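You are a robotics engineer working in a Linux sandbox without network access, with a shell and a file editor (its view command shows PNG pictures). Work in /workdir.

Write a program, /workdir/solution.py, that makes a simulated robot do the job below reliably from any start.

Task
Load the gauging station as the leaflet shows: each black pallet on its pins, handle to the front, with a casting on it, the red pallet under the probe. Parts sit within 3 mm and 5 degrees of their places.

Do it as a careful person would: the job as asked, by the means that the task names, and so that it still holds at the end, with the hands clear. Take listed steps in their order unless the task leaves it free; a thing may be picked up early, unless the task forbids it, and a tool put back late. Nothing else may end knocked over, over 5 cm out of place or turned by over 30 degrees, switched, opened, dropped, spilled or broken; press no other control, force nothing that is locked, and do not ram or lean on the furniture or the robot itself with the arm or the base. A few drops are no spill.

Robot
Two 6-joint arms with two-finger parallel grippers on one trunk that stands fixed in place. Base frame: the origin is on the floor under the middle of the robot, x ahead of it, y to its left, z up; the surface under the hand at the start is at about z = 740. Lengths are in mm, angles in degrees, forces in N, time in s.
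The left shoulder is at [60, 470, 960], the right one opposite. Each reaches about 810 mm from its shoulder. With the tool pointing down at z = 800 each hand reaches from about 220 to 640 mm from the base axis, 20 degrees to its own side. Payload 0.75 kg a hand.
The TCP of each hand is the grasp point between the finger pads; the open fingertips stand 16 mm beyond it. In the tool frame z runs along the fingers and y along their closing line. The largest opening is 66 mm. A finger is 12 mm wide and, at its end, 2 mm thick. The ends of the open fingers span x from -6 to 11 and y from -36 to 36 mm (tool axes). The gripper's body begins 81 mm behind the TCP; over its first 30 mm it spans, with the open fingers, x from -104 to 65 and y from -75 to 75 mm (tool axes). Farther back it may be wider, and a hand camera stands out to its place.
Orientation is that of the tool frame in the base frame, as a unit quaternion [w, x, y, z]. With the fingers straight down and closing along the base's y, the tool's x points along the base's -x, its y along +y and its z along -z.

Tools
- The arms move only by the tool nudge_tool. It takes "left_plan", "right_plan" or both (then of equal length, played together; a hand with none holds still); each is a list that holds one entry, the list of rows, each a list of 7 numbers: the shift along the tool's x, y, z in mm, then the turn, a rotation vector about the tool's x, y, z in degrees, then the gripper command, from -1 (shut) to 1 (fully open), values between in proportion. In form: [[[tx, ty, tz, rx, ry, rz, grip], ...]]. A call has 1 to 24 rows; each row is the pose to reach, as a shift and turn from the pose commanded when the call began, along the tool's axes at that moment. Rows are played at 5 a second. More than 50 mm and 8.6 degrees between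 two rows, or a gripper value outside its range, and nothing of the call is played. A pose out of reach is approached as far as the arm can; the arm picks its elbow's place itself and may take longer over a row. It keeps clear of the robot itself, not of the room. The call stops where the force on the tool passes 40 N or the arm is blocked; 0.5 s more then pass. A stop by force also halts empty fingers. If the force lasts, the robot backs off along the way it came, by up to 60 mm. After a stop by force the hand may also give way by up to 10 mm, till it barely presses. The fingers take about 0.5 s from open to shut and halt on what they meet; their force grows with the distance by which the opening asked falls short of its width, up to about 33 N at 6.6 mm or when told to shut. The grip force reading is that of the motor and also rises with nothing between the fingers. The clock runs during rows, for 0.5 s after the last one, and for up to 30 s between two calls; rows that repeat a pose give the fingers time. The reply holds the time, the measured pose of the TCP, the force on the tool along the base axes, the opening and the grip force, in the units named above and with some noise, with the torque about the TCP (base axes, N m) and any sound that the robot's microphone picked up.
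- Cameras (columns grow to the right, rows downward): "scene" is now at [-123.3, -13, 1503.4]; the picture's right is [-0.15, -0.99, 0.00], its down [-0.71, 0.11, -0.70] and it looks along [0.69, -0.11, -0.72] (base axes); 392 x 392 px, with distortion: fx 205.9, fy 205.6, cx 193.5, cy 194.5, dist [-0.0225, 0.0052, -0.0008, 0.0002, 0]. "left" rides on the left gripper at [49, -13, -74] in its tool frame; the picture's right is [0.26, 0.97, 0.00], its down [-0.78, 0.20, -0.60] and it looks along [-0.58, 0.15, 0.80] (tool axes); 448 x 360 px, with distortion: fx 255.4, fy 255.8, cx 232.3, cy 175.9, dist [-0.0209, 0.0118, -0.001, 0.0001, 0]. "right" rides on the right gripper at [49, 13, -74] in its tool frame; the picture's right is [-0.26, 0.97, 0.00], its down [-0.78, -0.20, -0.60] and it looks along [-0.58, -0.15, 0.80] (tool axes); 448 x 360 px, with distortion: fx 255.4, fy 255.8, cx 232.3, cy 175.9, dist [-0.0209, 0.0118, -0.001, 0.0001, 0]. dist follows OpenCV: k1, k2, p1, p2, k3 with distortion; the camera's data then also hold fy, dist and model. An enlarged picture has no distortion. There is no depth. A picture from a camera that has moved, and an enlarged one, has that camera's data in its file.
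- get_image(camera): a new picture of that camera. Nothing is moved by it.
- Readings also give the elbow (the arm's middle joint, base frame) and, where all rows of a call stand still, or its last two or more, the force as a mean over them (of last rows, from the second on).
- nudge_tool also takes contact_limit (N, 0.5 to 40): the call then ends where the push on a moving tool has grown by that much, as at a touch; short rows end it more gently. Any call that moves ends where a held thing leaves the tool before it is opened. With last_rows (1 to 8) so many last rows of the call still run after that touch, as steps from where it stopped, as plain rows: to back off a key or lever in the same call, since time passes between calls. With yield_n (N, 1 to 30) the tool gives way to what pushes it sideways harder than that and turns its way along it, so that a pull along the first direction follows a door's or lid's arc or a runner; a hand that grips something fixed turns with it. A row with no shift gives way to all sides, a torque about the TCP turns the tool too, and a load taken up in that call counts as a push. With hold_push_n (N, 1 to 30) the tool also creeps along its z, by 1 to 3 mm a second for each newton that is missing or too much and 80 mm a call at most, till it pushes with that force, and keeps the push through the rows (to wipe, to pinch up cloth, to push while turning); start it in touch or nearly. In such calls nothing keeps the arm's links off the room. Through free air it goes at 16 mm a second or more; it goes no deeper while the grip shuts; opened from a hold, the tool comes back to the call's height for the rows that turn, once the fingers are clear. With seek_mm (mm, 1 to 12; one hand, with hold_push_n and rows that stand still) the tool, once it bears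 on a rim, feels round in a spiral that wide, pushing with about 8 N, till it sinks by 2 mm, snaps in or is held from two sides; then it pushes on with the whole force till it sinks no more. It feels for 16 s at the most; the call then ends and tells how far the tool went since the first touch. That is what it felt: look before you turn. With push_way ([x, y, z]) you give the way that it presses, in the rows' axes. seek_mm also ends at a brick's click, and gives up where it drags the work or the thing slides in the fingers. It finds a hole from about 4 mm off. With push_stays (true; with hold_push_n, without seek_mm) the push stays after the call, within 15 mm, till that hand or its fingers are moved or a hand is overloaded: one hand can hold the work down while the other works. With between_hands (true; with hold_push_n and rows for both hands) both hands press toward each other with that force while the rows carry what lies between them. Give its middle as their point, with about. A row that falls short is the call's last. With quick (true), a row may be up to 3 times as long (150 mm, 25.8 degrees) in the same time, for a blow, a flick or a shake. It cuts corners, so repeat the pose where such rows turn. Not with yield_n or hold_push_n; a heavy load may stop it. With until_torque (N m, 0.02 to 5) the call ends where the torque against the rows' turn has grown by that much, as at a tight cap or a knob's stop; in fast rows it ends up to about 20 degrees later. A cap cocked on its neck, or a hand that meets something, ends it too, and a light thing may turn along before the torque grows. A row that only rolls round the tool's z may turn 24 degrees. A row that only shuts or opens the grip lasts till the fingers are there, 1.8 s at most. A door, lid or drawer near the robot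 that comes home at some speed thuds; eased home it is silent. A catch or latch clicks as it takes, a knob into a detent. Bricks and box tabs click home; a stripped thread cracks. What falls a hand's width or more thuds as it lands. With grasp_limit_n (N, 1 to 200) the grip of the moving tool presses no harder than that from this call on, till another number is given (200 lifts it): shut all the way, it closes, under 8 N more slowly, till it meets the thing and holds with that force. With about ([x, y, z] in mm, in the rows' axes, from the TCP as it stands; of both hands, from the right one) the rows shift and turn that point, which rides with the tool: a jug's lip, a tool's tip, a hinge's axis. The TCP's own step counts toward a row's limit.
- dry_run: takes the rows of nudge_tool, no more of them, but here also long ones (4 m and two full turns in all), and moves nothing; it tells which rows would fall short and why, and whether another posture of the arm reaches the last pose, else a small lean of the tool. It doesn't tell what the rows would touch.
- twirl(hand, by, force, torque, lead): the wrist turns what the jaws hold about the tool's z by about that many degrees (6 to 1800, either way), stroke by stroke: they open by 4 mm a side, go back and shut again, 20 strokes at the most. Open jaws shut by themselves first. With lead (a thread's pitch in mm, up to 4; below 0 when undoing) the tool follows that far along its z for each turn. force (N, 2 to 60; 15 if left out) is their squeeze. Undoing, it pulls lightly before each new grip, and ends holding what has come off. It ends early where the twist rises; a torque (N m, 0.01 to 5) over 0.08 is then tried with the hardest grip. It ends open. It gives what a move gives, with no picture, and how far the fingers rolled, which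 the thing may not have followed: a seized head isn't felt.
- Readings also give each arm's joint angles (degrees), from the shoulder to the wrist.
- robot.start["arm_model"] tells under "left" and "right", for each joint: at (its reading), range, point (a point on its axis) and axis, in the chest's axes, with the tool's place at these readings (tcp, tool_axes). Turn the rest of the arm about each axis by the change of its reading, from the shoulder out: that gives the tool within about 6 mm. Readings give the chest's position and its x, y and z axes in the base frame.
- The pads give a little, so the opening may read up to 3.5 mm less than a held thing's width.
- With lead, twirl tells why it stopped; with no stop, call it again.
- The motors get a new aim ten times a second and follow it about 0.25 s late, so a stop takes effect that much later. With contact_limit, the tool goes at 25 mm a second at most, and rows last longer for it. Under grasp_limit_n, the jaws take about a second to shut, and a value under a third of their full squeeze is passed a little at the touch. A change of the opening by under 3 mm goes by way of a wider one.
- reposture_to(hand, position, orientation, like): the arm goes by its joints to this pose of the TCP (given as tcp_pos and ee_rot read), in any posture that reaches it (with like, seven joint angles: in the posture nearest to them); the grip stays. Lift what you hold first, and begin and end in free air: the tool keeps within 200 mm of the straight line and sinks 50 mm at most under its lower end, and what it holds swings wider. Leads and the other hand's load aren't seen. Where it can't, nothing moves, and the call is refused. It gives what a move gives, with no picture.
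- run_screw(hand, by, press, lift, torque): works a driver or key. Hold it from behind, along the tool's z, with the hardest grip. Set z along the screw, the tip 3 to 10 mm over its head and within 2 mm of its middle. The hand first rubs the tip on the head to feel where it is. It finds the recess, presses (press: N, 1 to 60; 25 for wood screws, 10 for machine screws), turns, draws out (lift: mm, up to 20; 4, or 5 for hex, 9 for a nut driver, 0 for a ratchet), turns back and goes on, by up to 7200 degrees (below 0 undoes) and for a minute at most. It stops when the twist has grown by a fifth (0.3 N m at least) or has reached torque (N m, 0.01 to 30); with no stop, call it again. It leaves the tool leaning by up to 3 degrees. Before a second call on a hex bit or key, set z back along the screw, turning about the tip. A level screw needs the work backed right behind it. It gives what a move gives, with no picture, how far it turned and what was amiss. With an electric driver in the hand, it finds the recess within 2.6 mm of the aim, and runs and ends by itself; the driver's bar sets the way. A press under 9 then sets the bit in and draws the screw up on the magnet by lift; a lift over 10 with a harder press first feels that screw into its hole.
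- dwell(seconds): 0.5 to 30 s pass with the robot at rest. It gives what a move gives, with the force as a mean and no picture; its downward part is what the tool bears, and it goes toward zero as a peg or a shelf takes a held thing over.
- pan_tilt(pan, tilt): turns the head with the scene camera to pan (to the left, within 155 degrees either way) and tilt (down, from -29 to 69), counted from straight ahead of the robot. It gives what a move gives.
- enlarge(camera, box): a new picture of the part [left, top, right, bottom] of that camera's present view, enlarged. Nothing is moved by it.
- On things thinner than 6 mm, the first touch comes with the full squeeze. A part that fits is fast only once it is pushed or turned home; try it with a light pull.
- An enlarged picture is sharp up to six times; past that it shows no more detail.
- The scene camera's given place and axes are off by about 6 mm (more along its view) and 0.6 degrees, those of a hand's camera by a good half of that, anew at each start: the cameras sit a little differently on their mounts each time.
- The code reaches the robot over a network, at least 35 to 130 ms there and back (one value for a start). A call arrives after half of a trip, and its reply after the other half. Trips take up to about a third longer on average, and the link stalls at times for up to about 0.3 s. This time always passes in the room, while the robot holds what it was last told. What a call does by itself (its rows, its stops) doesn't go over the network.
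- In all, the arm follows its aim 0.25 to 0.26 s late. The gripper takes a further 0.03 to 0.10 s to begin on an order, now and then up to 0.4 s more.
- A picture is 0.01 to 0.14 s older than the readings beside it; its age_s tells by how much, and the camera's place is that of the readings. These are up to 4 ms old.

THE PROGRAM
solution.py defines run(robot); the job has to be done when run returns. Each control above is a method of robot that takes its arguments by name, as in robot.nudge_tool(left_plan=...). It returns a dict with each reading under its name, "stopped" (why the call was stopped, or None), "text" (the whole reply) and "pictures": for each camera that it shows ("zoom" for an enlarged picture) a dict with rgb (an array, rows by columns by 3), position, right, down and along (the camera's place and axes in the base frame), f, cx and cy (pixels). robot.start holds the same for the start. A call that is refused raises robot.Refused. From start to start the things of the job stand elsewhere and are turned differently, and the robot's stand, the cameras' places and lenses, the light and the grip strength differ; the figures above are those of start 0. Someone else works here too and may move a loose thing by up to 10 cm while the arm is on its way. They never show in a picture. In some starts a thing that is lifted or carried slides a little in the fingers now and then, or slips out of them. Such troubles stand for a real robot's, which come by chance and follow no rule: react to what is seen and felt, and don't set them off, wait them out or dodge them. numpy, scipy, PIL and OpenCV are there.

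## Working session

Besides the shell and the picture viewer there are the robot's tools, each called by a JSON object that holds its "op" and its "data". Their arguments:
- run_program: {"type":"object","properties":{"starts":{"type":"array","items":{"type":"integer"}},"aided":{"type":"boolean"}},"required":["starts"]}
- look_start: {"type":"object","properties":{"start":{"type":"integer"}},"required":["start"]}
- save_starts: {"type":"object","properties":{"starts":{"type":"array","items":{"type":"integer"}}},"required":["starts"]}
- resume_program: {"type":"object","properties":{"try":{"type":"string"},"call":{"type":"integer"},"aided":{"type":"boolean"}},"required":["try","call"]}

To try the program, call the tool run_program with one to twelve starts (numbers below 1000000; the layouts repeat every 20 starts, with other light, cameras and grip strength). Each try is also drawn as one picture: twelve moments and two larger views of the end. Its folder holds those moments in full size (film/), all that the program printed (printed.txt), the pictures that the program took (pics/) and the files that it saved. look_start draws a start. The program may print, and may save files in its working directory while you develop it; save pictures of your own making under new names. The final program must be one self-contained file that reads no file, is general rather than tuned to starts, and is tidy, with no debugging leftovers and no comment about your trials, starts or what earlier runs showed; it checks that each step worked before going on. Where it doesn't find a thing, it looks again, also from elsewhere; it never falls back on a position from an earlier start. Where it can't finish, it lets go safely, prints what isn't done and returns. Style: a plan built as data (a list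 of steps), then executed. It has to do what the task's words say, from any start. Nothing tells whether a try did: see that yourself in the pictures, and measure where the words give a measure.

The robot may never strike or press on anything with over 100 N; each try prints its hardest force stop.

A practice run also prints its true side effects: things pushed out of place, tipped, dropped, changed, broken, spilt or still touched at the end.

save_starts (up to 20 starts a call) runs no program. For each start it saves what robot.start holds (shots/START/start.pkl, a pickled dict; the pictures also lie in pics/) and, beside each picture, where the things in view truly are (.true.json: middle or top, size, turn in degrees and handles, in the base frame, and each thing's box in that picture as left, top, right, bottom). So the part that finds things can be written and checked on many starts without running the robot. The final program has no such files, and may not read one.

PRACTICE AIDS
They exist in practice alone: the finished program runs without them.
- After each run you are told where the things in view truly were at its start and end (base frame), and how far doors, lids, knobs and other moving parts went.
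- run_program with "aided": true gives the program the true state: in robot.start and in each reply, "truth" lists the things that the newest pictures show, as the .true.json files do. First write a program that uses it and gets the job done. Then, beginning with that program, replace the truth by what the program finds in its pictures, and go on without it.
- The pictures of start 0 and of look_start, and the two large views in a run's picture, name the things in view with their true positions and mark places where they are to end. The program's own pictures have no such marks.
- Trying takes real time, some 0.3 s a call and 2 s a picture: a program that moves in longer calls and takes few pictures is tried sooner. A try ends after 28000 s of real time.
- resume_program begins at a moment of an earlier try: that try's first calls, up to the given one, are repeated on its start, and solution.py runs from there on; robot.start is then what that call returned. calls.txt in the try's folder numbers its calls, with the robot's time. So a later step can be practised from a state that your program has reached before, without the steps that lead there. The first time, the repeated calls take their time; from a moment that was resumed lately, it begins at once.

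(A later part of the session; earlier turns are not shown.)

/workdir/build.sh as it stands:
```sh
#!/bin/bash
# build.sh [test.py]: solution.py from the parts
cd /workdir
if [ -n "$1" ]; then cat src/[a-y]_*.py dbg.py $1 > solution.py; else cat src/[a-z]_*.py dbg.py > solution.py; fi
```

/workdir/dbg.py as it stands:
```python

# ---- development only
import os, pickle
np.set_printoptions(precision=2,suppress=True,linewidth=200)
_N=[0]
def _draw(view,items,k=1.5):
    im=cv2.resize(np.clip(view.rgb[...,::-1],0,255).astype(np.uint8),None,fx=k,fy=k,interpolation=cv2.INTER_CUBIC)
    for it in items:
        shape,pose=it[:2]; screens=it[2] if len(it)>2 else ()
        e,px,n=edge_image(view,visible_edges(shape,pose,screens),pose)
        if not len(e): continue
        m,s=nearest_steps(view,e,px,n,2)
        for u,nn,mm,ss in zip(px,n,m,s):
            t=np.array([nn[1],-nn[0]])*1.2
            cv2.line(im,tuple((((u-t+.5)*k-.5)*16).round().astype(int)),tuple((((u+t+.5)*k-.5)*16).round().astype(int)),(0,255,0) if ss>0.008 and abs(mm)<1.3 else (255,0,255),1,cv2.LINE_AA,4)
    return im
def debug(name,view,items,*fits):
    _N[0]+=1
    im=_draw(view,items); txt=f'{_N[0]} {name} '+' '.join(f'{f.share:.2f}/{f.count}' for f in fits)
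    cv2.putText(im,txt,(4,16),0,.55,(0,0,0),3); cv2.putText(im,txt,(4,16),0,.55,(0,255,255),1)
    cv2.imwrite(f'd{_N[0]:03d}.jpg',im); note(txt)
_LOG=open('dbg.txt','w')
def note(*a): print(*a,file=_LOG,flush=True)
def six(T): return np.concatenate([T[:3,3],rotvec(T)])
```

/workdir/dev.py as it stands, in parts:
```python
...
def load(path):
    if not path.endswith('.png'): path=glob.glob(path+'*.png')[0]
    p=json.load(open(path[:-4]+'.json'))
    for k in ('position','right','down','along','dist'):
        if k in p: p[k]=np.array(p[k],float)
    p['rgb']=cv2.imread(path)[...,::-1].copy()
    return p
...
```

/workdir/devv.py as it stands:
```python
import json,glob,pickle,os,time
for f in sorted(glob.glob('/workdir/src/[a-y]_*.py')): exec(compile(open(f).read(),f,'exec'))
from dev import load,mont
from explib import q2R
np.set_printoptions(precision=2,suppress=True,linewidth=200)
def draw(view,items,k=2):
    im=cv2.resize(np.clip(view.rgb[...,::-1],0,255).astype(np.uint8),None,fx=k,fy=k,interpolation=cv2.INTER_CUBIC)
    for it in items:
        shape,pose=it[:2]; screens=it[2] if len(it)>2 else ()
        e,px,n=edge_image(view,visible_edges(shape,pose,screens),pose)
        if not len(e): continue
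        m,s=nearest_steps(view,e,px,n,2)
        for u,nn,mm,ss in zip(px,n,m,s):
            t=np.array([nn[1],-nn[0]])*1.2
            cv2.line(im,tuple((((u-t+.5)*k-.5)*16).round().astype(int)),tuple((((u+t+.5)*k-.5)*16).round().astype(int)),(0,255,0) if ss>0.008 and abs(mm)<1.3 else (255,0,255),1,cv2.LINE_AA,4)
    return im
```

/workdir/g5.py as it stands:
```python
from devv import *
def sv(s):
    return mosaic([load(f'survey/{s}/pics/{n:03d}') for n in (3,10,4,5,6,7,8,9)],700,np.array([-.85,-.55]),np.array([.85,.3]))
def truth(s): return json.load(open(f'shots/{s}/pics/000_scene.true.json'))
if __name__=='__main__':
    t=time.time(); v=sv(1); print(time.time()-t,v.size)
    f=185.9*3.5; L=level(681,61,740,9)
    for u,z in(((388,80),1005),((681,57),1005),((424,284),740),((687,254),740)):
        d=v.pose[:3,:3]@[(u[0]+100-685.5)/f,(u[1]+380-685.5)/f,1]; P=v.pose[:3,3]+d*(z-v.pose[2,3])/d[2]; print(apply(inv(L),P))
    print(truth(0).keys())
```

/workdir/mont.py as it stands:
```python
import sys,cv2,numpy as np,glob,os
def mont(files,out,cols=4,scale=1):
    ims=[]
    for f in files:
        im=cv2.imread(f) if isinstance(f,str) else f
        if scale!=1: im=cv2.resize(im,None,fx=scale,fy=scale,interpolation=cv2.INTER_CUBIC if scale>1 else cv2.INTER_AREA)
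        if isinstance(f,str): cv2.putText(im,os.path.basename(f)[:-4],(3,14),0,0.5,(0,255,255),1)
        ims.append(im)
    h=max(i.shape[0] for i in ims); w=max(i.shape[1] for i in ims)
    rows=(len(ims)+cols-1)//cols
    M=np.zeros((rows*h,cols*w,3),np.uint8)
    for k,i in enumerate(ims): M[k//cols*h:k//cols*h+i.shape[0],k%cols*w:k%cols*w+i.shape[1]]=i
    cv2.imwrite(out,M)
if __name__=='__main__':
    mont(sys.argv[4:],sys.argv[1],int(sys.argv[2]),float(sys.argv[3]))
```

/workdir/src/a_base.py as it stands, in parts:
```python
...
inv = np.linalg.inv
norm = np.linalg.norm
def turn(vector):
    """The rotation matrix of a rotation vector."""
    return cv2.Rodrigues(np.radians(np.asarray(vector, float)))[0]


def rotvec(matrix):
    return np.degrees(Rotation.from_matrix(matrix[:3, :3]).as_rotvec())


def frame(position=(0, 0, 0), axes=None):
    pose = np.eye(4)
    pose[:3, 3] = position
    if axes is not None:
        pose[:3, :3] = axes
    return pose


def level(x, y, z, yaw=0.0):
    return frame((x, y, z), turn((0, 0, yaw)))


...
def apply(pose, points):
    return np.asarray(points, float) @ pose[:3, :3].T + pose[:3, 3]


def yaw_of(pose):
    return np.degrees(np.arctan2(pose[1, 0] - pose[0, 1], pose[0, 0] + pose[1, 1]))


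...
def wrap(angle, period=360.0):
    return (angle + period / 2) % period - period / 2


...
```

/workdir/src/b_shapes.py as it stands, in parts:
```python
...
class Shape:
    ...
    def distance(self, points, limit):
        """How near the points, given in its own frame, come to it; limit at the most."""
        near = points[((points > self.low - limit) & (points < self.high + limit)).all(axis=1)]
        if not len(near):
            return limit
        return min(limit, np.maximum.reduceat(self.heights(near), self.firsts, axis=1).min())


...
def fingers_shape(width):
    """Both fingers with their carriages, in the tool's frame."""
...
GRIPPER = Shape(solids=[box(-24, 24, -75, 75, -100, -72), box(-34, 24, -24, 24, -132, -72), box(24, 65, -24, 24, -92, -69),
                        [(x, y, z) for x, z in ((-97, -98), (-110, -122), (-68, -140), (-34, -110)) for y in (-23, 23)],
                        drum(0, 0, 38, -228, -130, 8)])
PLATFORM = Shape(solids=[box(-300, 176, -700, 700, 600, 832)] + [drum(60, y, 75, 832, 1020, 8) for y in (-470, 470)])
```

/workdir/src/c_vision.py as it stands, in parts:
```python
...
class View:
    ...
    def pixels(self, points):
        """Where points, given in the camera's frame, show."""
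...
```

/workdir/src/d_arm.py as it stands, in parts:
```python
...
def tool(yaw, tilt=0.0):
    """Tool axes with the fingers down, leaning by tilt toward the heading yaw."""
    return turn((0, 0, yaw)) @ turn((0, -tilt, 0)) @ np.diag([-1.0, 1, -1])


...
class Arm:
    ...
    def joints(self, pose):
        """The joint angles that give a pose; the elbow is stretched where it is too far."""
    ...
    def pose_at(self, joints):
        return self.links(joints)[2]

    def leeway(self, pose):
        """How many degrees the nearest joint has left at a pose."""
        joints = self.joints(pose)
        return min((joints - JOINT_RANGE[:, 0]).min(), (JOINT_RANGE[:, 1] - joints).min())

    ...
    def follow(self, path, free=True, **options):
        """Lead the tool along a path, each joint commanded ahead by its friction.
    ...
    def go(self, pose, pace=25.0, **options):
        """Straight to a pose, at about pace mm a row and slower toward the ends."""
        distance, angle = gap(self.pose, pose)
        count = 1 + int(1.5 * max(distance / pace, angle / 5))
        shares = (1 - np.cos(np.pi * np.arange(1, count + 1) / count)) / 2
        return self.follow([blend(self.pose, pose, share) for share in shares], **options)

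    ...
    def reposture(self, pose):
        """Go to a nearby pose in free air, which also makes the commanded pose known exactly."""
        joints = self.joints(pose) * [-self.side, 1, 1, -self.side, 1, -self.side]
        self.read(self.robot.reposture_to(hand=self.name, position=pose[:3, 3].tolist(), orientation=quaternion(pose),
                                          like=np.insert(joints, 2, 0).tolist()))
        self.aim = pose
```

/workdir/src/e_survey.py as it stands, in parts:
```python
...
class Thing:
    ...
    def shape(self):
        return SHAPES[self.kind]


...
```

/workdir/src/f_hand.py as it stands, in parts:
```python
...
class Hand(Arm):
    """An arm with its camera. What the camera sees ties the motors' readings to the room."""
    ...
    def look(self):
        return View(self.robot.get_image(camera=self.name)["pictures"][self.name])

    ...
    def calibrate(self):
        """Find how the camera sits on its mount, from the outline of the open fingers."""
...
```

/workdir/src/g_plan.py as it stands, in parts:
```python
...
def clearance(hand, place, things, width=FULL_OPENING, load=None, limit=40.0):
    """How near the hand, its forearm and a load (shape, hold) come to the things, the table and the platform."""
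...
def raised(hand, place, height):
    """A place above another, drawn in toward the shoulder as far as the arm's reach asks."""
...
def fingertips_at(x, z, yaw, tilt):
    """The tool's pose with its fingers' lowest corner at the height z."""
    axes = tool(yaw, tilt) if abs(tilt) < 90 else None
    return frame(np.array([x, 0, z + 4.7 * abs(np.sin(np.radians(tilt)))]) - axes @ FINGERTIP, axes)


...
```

```bash
cd /workdir; cat dev.py | head -60; cat > /tmp/a.py <<'E'
from g5 import *
v=sv(1); cv2.imwrite('view/m.png',v.rgb[...,::-1].clip(0,255).astype(np.uint8)); print(v.size)
E
PYTHONPATH=. python3 /tmp/a.py; ls survey/0/pics
```

```text
import json,cv2,numpy as np,glob,pickle
from scipy.spatial.transform import Rotation as Rot
from mont import mont
np.set_printoptions(precision=2,suppress=True,linewidth=200)
def load(path):
    if not path.endswith('.png'): path=glob.glob(path+'*.png')[0]
    p=json.load(open(path[:-4]+'.json'))
    for k in ('position','right','down','along','dist'):
        if k in p: p[k]=np.array(p[k],float)
    p['rgb']=cv2.imread(path)[...,::-1].copy()
    return p
def proj(p,P):
    d=np.asarray(P,float)-p['position']; z=d@p['along']
    x=d@p['right']/z; y=d@p['down']/z
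    if 'dist' in p:
        k1,k2,p1,p2,k3=p['dist']; r=x*x+y*y; g=1+r*(k1+r*(k2+r*k3))
        x,y=x*g+2*p1*x*y+p2*(r+2*x*x),y*g+p1*(r+2*y*y)+2*p2*x*y
    return np.stack([p['cx']+p['f']*x,p['cy']+p.get('fy',p['f'])*y],-1)
def hit(p,u,v,z):
    d=p['along']+p['right']*(u-p['cx'])/p['f']+p['down']*(v-p['cy'])/p.get('fy',p['f'])
    return p['position']+d*(z-p['position'][2])/d[2]
def plot(series,title='',w=330,h=210):
    im=np.full((h,w,3),255,np.uint8); lo=min(np.min(s) for s in series); hi=max(np.max(s) for s in series)+1e-6
    for s,c in zip(series,[(255,0,0),(0,0,255),(0,160,0),(0,0,0)]):
        p=np.column_stack([10+np.arange(len(s))*(w-20)/(len(s)-1),h-10-(np.array(s)-lo)/(hi-lo)*(h-30)]).round().astype(np.int32)
        cv2.polylines(im,[p],False,c,1,cv2.LINE_AA)
        for u in p: cv2.circle(im,tuple(u),2,c,-1)
    cv2.putText(im,f'{title} {lo:.2f}..{hi:.2f}',(5,14),0,.45,(0,0,0),1); cv2.rectangle(im,(0,0),(w-1,h-1),(0,0,0)); return im
000_left.json
000_left.png
000_right.json
000_right.png
000_scene.json
000_scene.png
003_scene.json
003_scene.png
004_zoom.json
004_zoom.png
005_zoom.json
005_zoom.png
006_zoom.json
006_zoom.png
007_zoom.json
007_zoom.png
008_zoom.json
008_zoom.png
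009_zoom.json
009_zoom.png
010_zoom.json
010_zoom.pngTraceback (most recent call last):
  File "/tmp/a.py", line 1, in <module>
    from g5 import *
  File "/workdir/g5.py", line 1, in <module>
    from devv import *
  File "/workdir/devv.py", line 2, in <module>
    for f in sorted(glob.glob('/workdir/src/[a-y]_*.py')): exec(compile(open(f).read(),f,'exec'))
                                                           ~~~~^^^^^^^^^^^^^^^^^^^^^^^^^^^^^^^^^^
  File "/workdir/src/a_base.py", line 5, in <module>
    import cv2
ModuleNotFoundError: No module named 'cv2'
```

View /workdir/view/m.png

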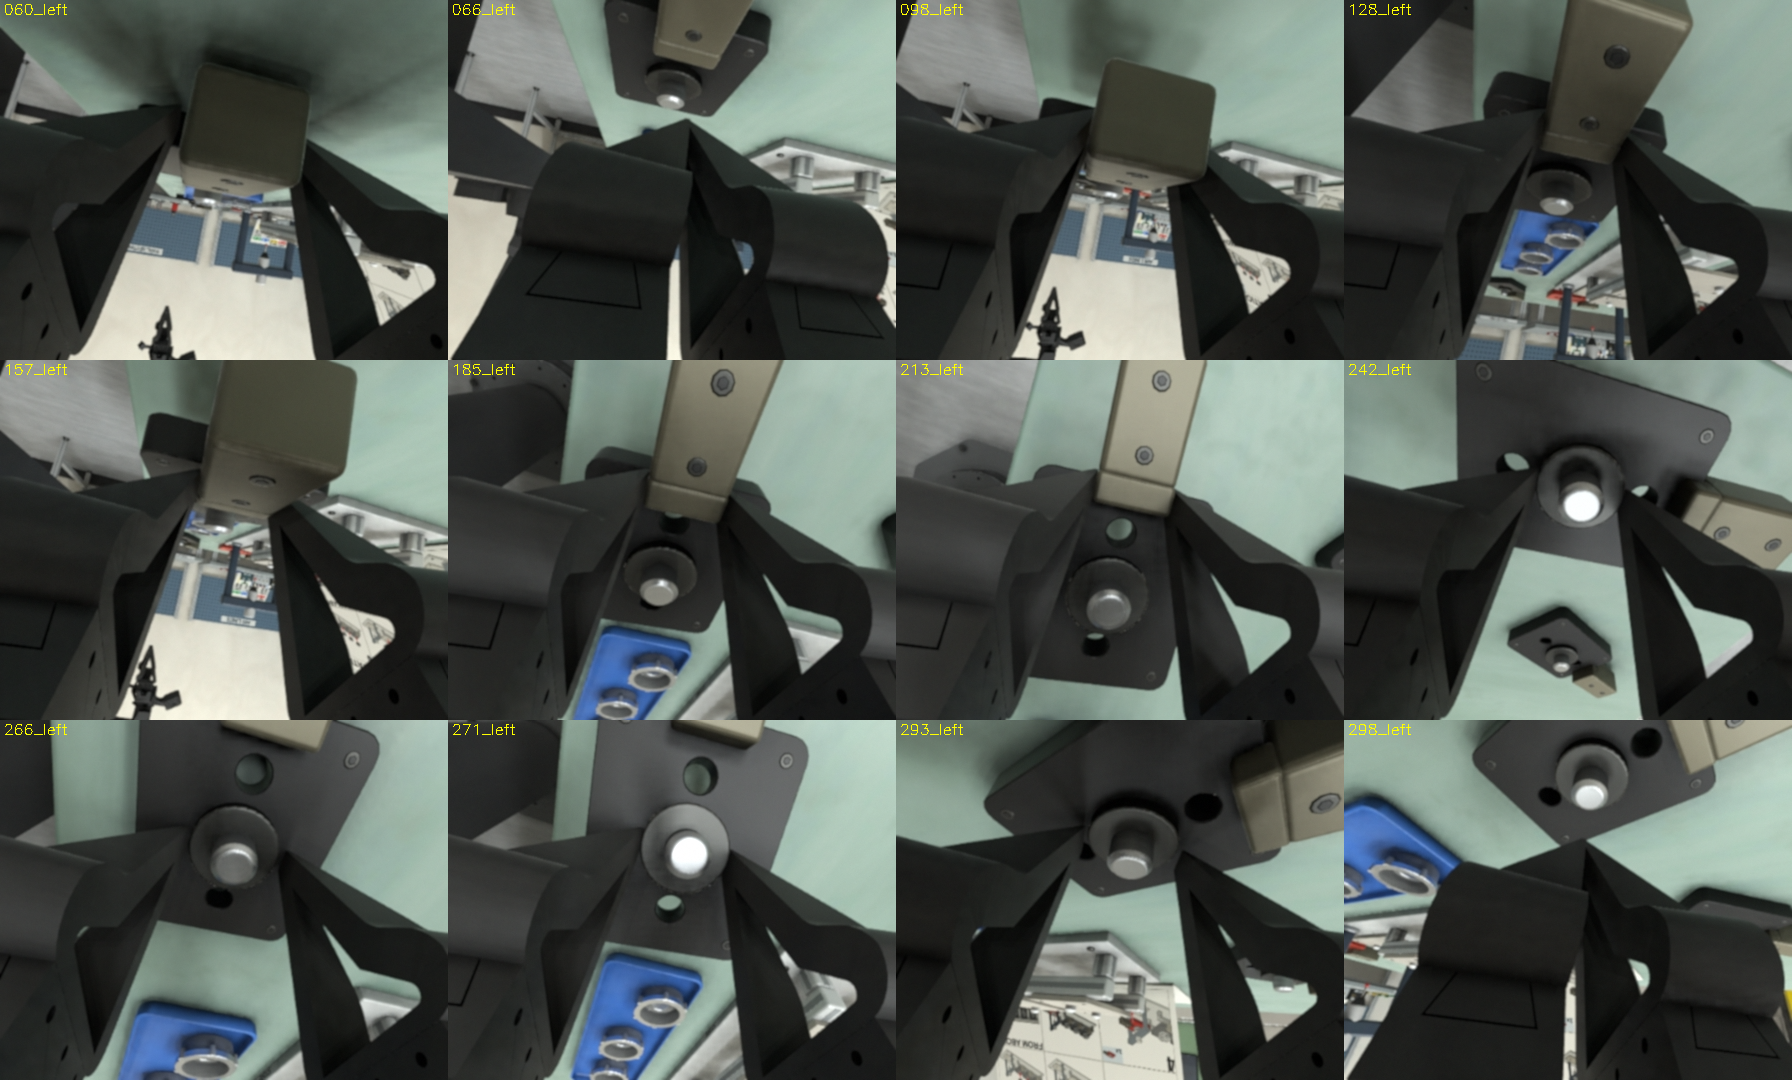

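```bash
cd /workdir; cp /tmp/a.py a_tmp.py; python3 a_tmp.py
```

```text
[1190  595]
```

View /workdir/view/m.png

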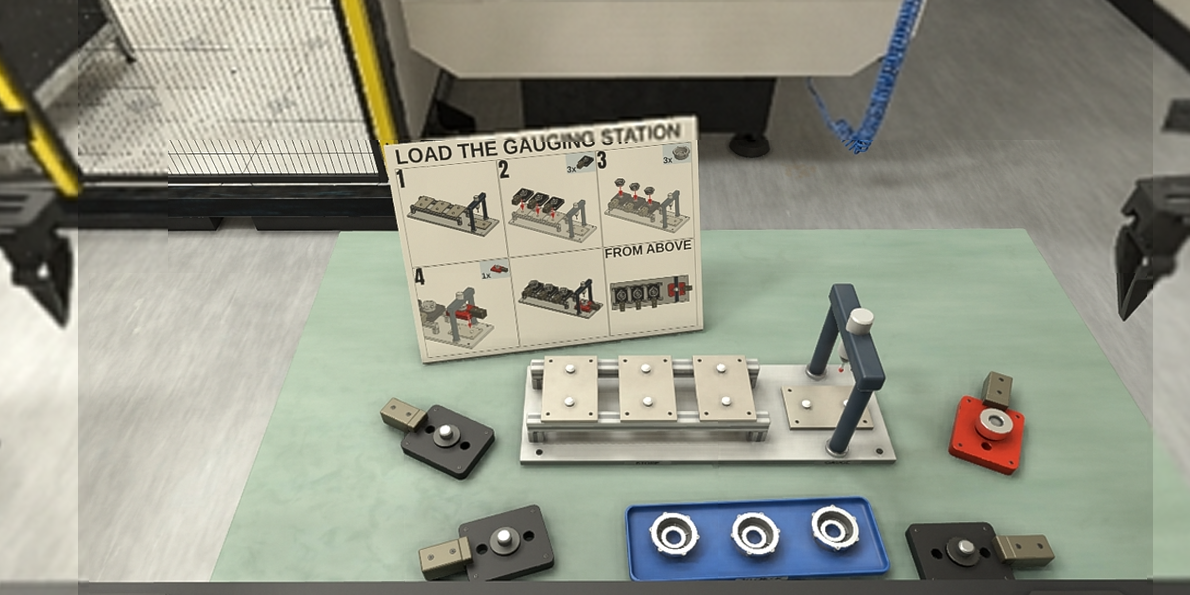

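```bash
cd /workdir; cat > a_tmp.py <<'E'
from g5 import *
class Rb: start=pickle.load(open('shots/0/start.pkl','rb'))
H=[Hand(Rb,'left'),Hand(Rb,'right')]
for s in range(20):
    T=truth(s)['things']
    print(s,' | '.join(f"{t['name'][6:9]} {t['centre'][0]:.0f},{t['centre'][1]:.0f} {wrap(t['yaw']+90):.0f}" for t in sorted(T,key=lambda t:(t['name'],-t['centre'][1])) if 'tray' not in t['name']))
for s in (1,3,7,11,12,16):
    th=[Thing(k,p) for k,p in pickle.load(open(f'survey/{s}/found.pkl','rb'))]
    for t in th:
        if t.kind in ('black','red') and t.pose[0,3]<275:
            h=H[0] if t.pose[1,3]>0 else H[1]
            print(s,t.kind,t.pose[:2,3].round(),round(yaw_of(t.pose)))
            for fl in (0,180):
              o=[]
              for tl in (-20,0,20,35):
                P=t.pose@fingertips_at(-46,18,fl,tl if fl==0 else -tl)
                o.append(f'{tl}: j{h.leeway(P):.0f} b{PLATFORM.distance(apply(P,GRIPPER.skin),60):.0f} f{PLATFORM.distance(apply(P,fingers_shape(46).skin),60):.0f} o{clearance(h,P,[x for x in th if x is not t],46):.0f}')
              print('   ',fl,' | '.join(o))
E
python3 a_tmp.py
```

```text
0 cas 399,-23 -25 | cas 380,-119 34 | cas 383,-214 51 | mas 560,-468 178 | pal 577,264 -125 | pal 343,215 -91 | pal 376,-473 124
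1 t 681,61 9 | cas 268,-90 19 | cas 268,-185 36 | cas 276,-280 53 | mas 442,-527 153 | pal 423,218 -118 | pal 253,131 -73 | pal 246,-444 91
2 cas 325,-50 -58 | cas 329,-160 38 | cas 340,-254 55 | mas 607,-471 170 | pal 510,210 -94 | pal 321,175 -93 | pal 360,-468 119
3 cas 294,145 9 | cas 277,52 26 | cas 256,-52 1 | mas 410,-321 23 | pal 412,429 -91 | pal 250,403 -85 | pal 255,-198 100
4 cas 255,-106 24 | cas 263,-201 41 | cas 279,-295 58 | mas 521,-512 -37 | pal 402,198 -95 | pal 273,176 -93 | pal 321,-493 84
5 cas 284,151 13 | cas 289,52 97 | cas 262,-55 -27 | mas 497,-340 -2 | pal 283,367 -88 | pal 493,352 -95 | pal 320,-332 109
6 cas 404,54 13 | cas 394,-41 30 | cas 391,-136 47 | mas 528,-348 79 | pal 518,412 -107 | pal 353,290 -77 | pal 363,-331 109
7 t 703,69 -10 | cas 275,-26 22 | cas 279,-121 39 | cas 292,-215 56 | mas 450,-431 -23 | pal 439,296 -111 | pal 249,173 -81 | pal 281,-370 88
8 cas 364,-33 28 | cas 378,-127 45 | cas 401,-220 62 | mas 507,-445 108 | pal 367,331 -85 | pal 596,321 87 | pal 368,-405 77
9 cas 274,12 21 | cas 294,-73 81 | cas 287,-177 55 | mas 521,-386 -6 | pal 473,335 -90 | pal 259,307 -92 | pal 294,-344 119
10 cas 457,227 3 | cas 430,135 20 | cas 411,42 37 | mas 591,-332 175 | pal 609,417 -110 | pal 417,384 -92 | pal 425,-260 86
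11 t 693,208 16 | cas 272,145 21 | cas 292,47 117 | cas 283,-45 55 | mas 471,-317 -118 | pal 444,413 176 | pal 252,345 -97 | pal 299,-212 118
12 cas 308,-25 19 | cas 281,-132 26 | cas 271,-226 43 | mas 452,-388 140 | pal 440,308 73 | pal 278,259 -83 | pal 247,-407 90
13 cas 272,76 21 | cas 275,-19 38 | cas 286,-113 55 | mas 448,-413 -16 | pal 409,340 103 | pal 264,312 -71 | pal 279,-334 100
14 cas 395,-30 16 | cas 389,-125 33 | cas 394,-229 146 | mas 540,-451 -32 | pal 371,272 -84 | pal 562,264 -110 | pal 368,-417 94
15 cas 365,220 15 | cas 358,125 32 | cas 358,30 49 | mas 570,-311 -121 | pal 368,434 -86 | pal 510,415 -116 | pal 373,-244 80
16 cas 291,-28 11 | cas 277,-122 28 | cas 271,-216 45 | mas 542,-478 -104 | pal 468,291 107 | pal 246,151 -86 | pal 346,-456 76
17 cas 395,18 16 | cas 408,-75 -118 | cas 393,-172 50 | mas 579,-338 16 | pal 600,382 -91 | pal 395,351 -84 | pal 414,-337 103
18 cas 355,17 12 | cas 343,-77 29 | cas 328,-158 168 | mas 428,-442 -84 | pal 304,273 -87 | pal 520,259 -96 | pal 308,-385 88
19 cas 359,-11 14 | cas 349,-106 31 | cas 347,-201 48 | mas 593,-390 19 | pal 582,332 -118 | pal 368,232 -79 | pal 411,-383 106
1 black [258. 104.] -73
    0 -20: j27 b11 f20 o1 | 0: j25 b13 f13 o3 | 20: j-3 b2 f4 o-8 | 35: j-24 b-12 f-1 o-22
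    180 -20: j-5 b8 f19 o-2 | 0: j-1 b13 f12 o2 | 20: j-3 b1 f3 o-9 | 35: j-26 b-15 f-2 o-25
1 black [ 244. -422.] 91
    0 -20: j12 b1 f16 o-9 | 0: j6 b13 f17 o3 | 20: j12 b2 f18 o-8 | 35: j4 b-5 f18 o-15
    180 -20: j12 b2 f16 o-8 | 0: j6 b13 f17 o3 | 20: j12 b1 f18 o-9 | 35: j18 b-5 f18 o-15
3 black [256. 369.] -85
    0 -20: j20 b6 f25 o-4 | 0: j7 b13 f22 o3 | 20: j9 b2 f20 o-8 | 35: j3 b-6 f18 o-16
    180 -20: j16 b5 f24 o-5 | 0: j7 b13 f22 o3 | 20: j9 b1 f19 o-9 | 35: j11 b-6 f18 o-16
3 black [ 256. -178.] 100
    0 -20: j37 b5 f28 o-5 | 0: j20 b13 f33 o3 | 20: j10 b19 f38 o9 | 35: j19 b19 f41 o9
    180 -20: j16 b6 f29 o-4 | 0: j19 b13 f34 o3 | 20: j10 b17 f38 o7 | 35: j19 b20 f41 o10
7 black [242. 136.] -82
    0 -20: j32 b1 f9 o-9 | 0: j22 b13 f6 o-4 | 20: j-1 b2 f2 o-8 | 35: j-5 b-12 f-1 o-22
    180 -20: j1 b2 f9 o-8 | 0: j10 b13 f5 o-5 | 20: j-2 b1 f1 o-9 | 35: j-7 b-15 f-2 o-25
7 black [ 268. -359.] 88
    0 -20: j23 b16 f39 o6 | 0: j9 b14 f38 o4 | 20: j13 b13 f37 o3 | 35: j7 b12 f36 o2
    180 -20: j19 b17 f39 o7 | 0: j9 b14 f38 o4 | 20: j13 b13 f37 o3 | 35: j15 b12 f36 o2
11 black [241. 313.] -97
    0 -20: j24 b1 f14 o-9 | 0: j9 b13 f17 o3 | 20: j12 b2 f20 o-8 | 35: j6 b3 f22 o-7
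    180 -20: j17 b2 f14 o-8 | 0: j9 b13 f17 o3 | 20: j12 b2 f20 o-8 | 35: j13 b2 f22 o-8
12 black [ 234. -386.] 89
    0 -20: j14 b1 f6 o-9 | 0: j5 b13 f5 o-5 | 20: j7 b2 f5 o-8 | 35: j1 b-12 f4 o-22
    180 -20: j13 b2 f6 o-8 | 0: j5 b13 f5 o-5 | 20: j7 b1 f5 o-9 | 35: j11 b-15 f4 o-25
16 black [244. 135.] -86
    0 -20: j32 b1 f14 o-9 | 0: j22 b13 f12 o2 | 20: j1 b2 f10 o-8 | 35: j6 b-12 f9 o-22
    180 -20: j5 b2 f13 o-8 | 0: j15 b13 f12 o2 | 20: j1 b1 f10 o-9 | 35: j5 b-15 f8 o-25
```

```bash
cd /workdir
cat > t10.py <<'E'
def watching(hand,eye,target,spin):
    """tool pose whose camera at eye sees target 15 deg off the tool's z"""
    d=(target-eye)/norm(target-eye)
    yaw=np.degrees(np.arctan2(d[1],d[0])); tilt=np.degrees(np.arccos(-d[2]))
    axes=tool(yaw,tilt)@turn((0,0,spin))@turn((0,12,0))
    return frame(eye-axes@hand.mount[:3,3],axes)
def jmove(a,P):
    q0,q1=a.joints(a.pose),a.joints(P); n=2+int(np.abs(q1-q0).max()/3)
    return a.follow([a.pose_at(q0+(q1-q0)*s) for s in (1-np.cos(np.pi*np.arange(1,n+1)/n))/2])
def zoom(robot,a,target,size,tag):
    v=a.look(); c=inv(v.pose)@np.append(target,1); p=v.pixels(c[:3]); h=size*v.f[0]/c[2]+22
    b=[int(max(0,p[0]-h)),int(max(0,p[1]-h)),int(min(447,p[0]+h)),int(min(359,p[1]+h))]
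    z=robot.enlarge(camera=a.name,box=b)['pictures']['zoom']
    SH.append((tag,{k:z[k] for k in z},a.pose))
SH=[]
def run(robot):
    L,R=Hand(robot,'left'),Hand(robot,'right')
    for a in (L,R):
        P=frame((350,480*a.side,1100),tool(0)); a.go(P,40); a.reposture(P); a.calibrate()
    for x in (230,245):
      for yaw in (90,):
        o=[]
        for z in (790,780,773,768,763,758):
            P=frame((x,-250,z),tool(yaw)); s=inv(R.aim)@P
            t=robot.dry_run(right_plan=[[[*s[:3,3].tolist(),*rotvec(s).tolist(),0.4]]])['text']; o.append(t[:130])
        print(x,o[0],'...',[t==o[0] for t in o],o[-1])
    things={'black':(np.array([363,-453,760.]),70),'red':(np.array([536,-467,760.]),70),'casting':(np.array([383,-214,757.]),30),'gauge':(np.array([556,-310,770.]),80),'nest':(np.array([556,-165,802.]),90)}
    a=R
    for name,(T,size) in things.items():
        c=[]
        for el in (25,40,55,75):
            for az in range(0,360,45):
                dist=230 if size>40 else 190
                eye=T+dist*np.array([np.cos(np.radians(el))*np.cos(np.radians(az)),np.cos(np.radians(el))*np.sin(np.radians(az)),np.sin(np.radians(el))])
                Ps=[watching(a,eye,T,s) for s in (0,45,-45,90,-90,135,-135)]
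                Ps=[P for P in Ps if a.leeway(P)>3 and clearance(a,P,[Thing('station',level(556,-65,740)),Thing('leaflet',level(700,-65,740))],limit=60)>45 and apply(P,GRIPPER.skin)[:,2].min()>815]
                if Ps: c.append((az,el,Ps[0]))
        c=c[::max(1,len(c)//8)][:9]
        for az,el,P in c:
            jmove(a,raised(a,a.pose,max(0,1030-a.pose[2,3]))); jmove(a,raised(a,P,max(0,1030-P[2,3]))); jmove(a,P)
            zoom(robot,a,T,size,(name,az,el))
        print(name,[k[:2] for k in c])
    pickle.dump(SH,open('sh.pkl','wb'))
E
./build.sh t10.py
```

```text
(no output)
```

{"op": "run_program", "data": {"starts": [0]}}

```text
start 0: the program ran to its end; ended at 711 s after 281 calls; force stops 0; side effects: none; picture: runs/020_start0/film.png
truly, at the start (base frame, mm): small pallet middle [343.0, 215.0, 757.0], turned 179.0 degrees; small casting middle [399.0, -23.0, 754.0], turned -115.0 degrees; small pallet middle [577.0, 264.0, 757.0], turned 145.0 degrees; small casting middle [380.0, -119.0, 754.0], turned -56.0 degrees; small pallet middle [376.0, -473.0, 757.0], turned 34.0 degrees; small casting middle [383.0, -214.0, 754.0], turned -39.0 degrees; small master pallet middle [560.0, -468.0, 759.0], turned 88.0 degrees; casting tray middle [380.0, -119.0, 747.0], turned -90.0 degrees
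truly, at the end (base frame, mm): small pallet middle [343.0, 215.0, 757.0], turned 179.0 degrees; small casting middle [399.0, -23.0, 754.0], turned -115.0 degrees; small pallet middle [577.0, 264.0, 757.0], turned 145.0 degrees; small casting middle [380.0, -119.0, 754.0], turned -56.0 degrees; small pallet middle [376.0, -473.0, 757.0], turned 34.0 degrees; small casting middle [383.0, -214.0, 754.0], turned -39.0 degrees; small master pallet middle [560.0, -468.0, 759.0], turned 88.0 degrees; casting tray middle [380.0, -119.0, 747.0], turned -90.0 degrees; leaflet middle [788.0, -105.0, 873.0], turned -90.0 degrees
230 right hand would fall short: row 1 (row 1: the arm would meet the robot's body; short by 19.0 mm and 4.0 degrees; no clear posture ... [True, False, False, False, False, False] right hand would fall short: row 1 (row 1: the arm would meet the robot's body; short by 38.0 mm and 8.0 degrees; no clear posture
245 every row is in reach ... [True, True, True, True, True, False] right hand would fall short: row 1 (row 1: the arm would meet the robot's body; short by 9.0 mm and 2.0 degrees; no clear posture 
The right arm was stopped: out of reach
The right arm was stopped: out of reach
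black [(90, 25), (0, 40), (225, 40), (0, 55), (180, 55), (315, 55), (90, 75), (225, 75)]
red [(225, 25), (135, 40), (225, 40), (180, 55), (270, 55), (45, 75), (135, 75), (225, 75), (315, 75)]
The right arm was stopped: out of reach
The right arm was stopped: out of reach
casting [(90, 40), (225, 40), (90, 55), (180, 55), (270, 55), (45, 75), (135, 75), (225, 75)]
gauge [(225, 25), (270, 25), (225, 40), (270, 40), (135, 55), (225, 55), (270, 55)]
nest [(135, 25), (180, 25), (135, 40), (180, 40), (135, 55), (180, 55), (225, 55), (135, 75), (180, 75)]
```

```bash
cd /workdir; cat > a_tmp.py <<'E'
import pickle,cv2,numpy as np
S=pickle.load(open('runs/020_start0/sh.pkl','rb'))
print(len(S),S[0][1]['rgb'].shape,[round(s[1]['f']) for s in S])
def m(idx,cols,name,w=440):
    ims=[]
    for i in idx:
        im=S[i][1]['rgb'][...,::-1]; k=w/max(im.shape[:2]); im=cv2.resize(im,None,fx=k,fy=k,interpolation=cv2.INTER_AREA); o=np.zeros((w,w,3),np.uint8); o[:im.shape[0],:im.shape[1]]=im[:w,:w]
        cv2.putText(o,f'{i} {S[i][0]}',(4,16),0,.55,(0,255,255),1); ims.append(o)
    while len(ims)%cols: ims.append(ims[0]*0)
    cv2.imwrite(name,np.vstack([np.hstack(ims[i:i+cols]) for i in range(0,len(ims),cols)]))
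m(range(0,8),4,'view/m.png'); m(range(17,25),4,'view/m2.png')
E
python3 a_tmp.py
```

```text
41 (358, 448, 3) [528, 538, 519, 538, 531, 526, 528, 533, 521, 526, 528, 528, 528, 531, 531, 528, 531, 674, 790, 705, 758, 770, 734, 734, 734, 469, 463, 477, 467, 477, 473, 477, 432, 433, 428, 428, 432, 430, 430, 427, 432]
```

View /workdir/view/m.png

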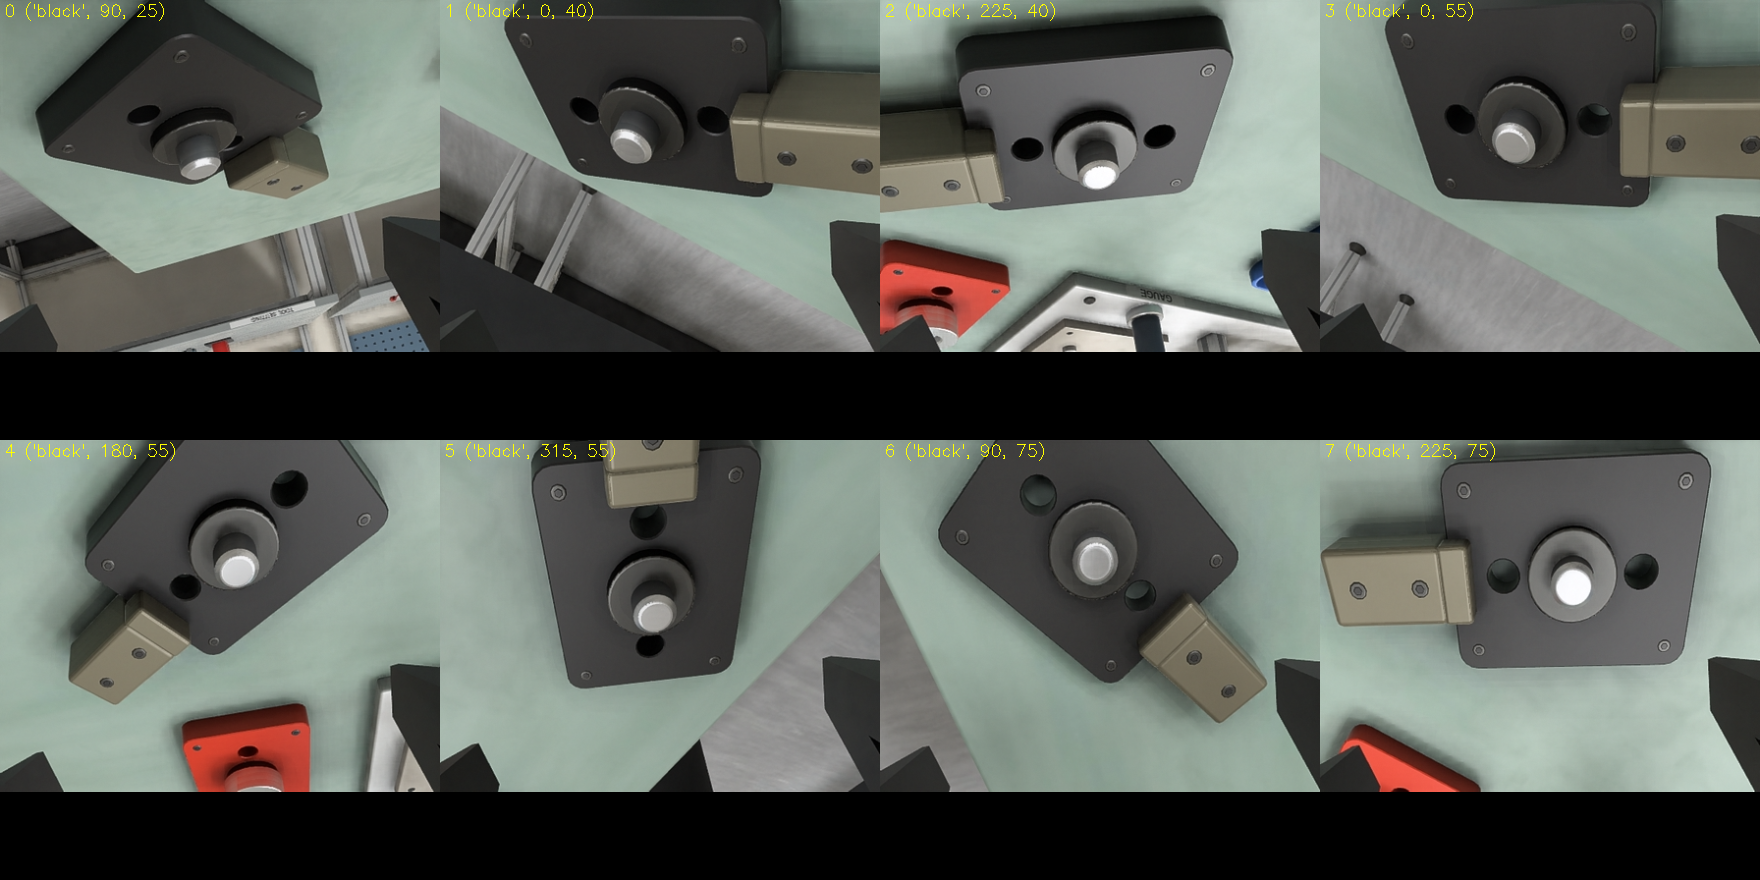

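View /workdir/view/m2.png

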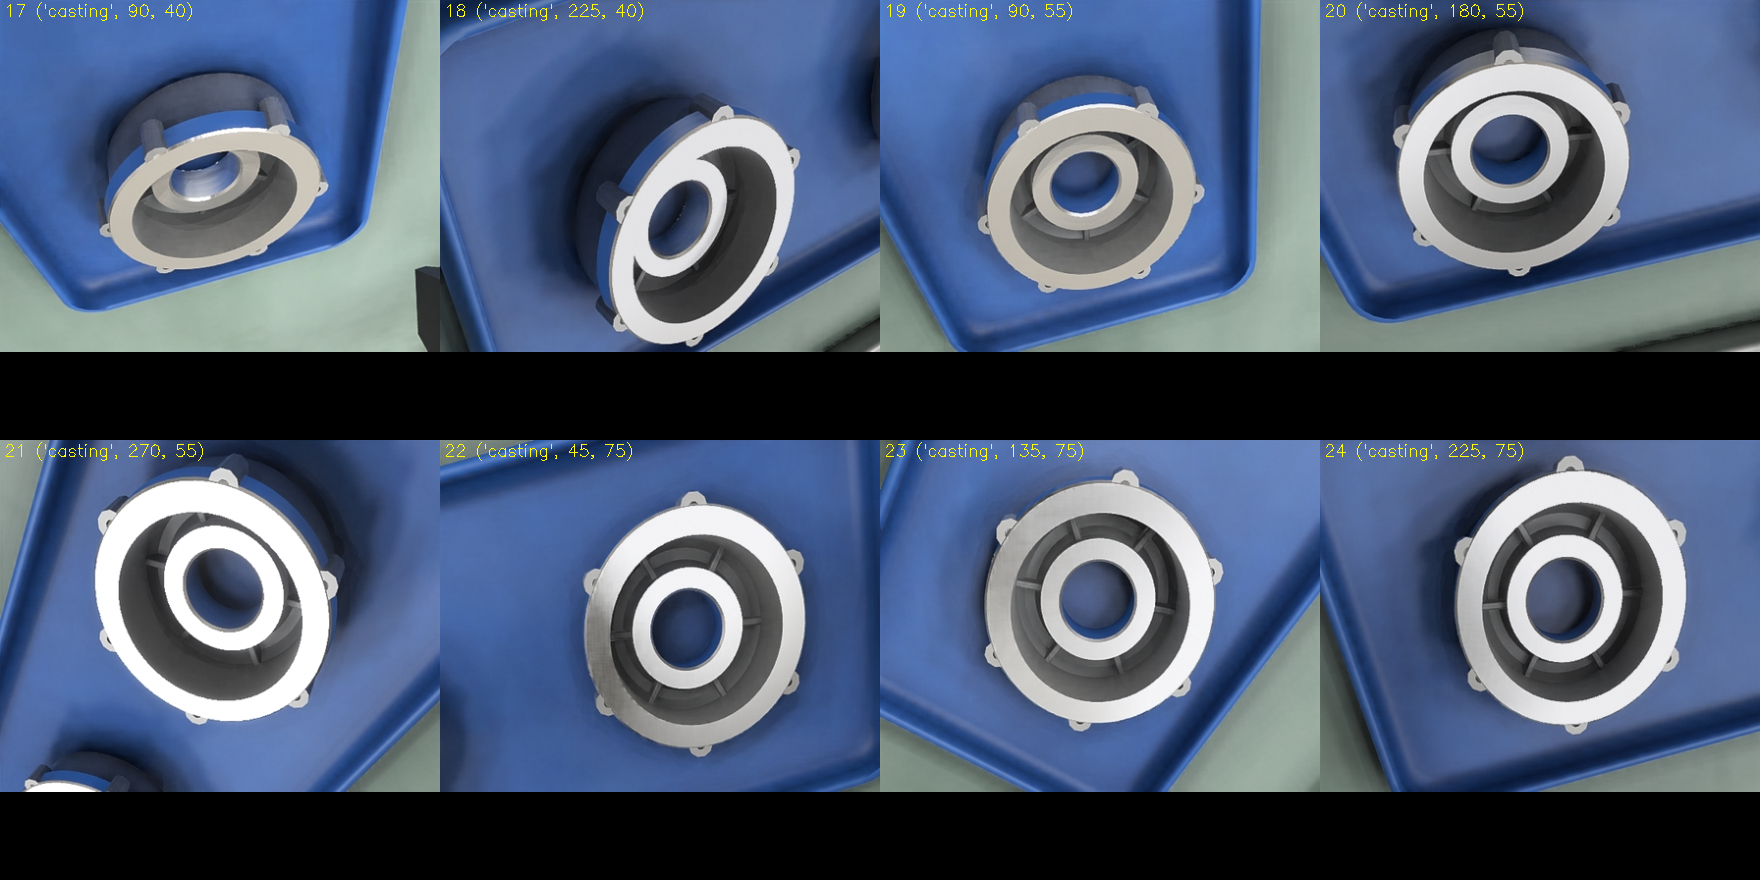

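```bash
cd /workdir; sed -i '$d' a_tmp.py; echo "m(range(8,16),4,'view/m.png',400); m([25,26,28,29,32,34,36,38],4,'view/m2.png',400)" >> a_tmp.py; sed -i 's/o=np.zeros((w,w,3),np.uint8); o\[:im.shape\[0\],:im.shape\[1\]\]=im\[:w,:w\]/o=np.zeros((int(w*.8),w,3),np.uint8); im=im[:int(w*.8),:w]; o[:im.shape[0],:im.shape[1]]=im/' a_tmp.py; python3 a_tmp.py >/dev/null
```

```text
(no output)
```

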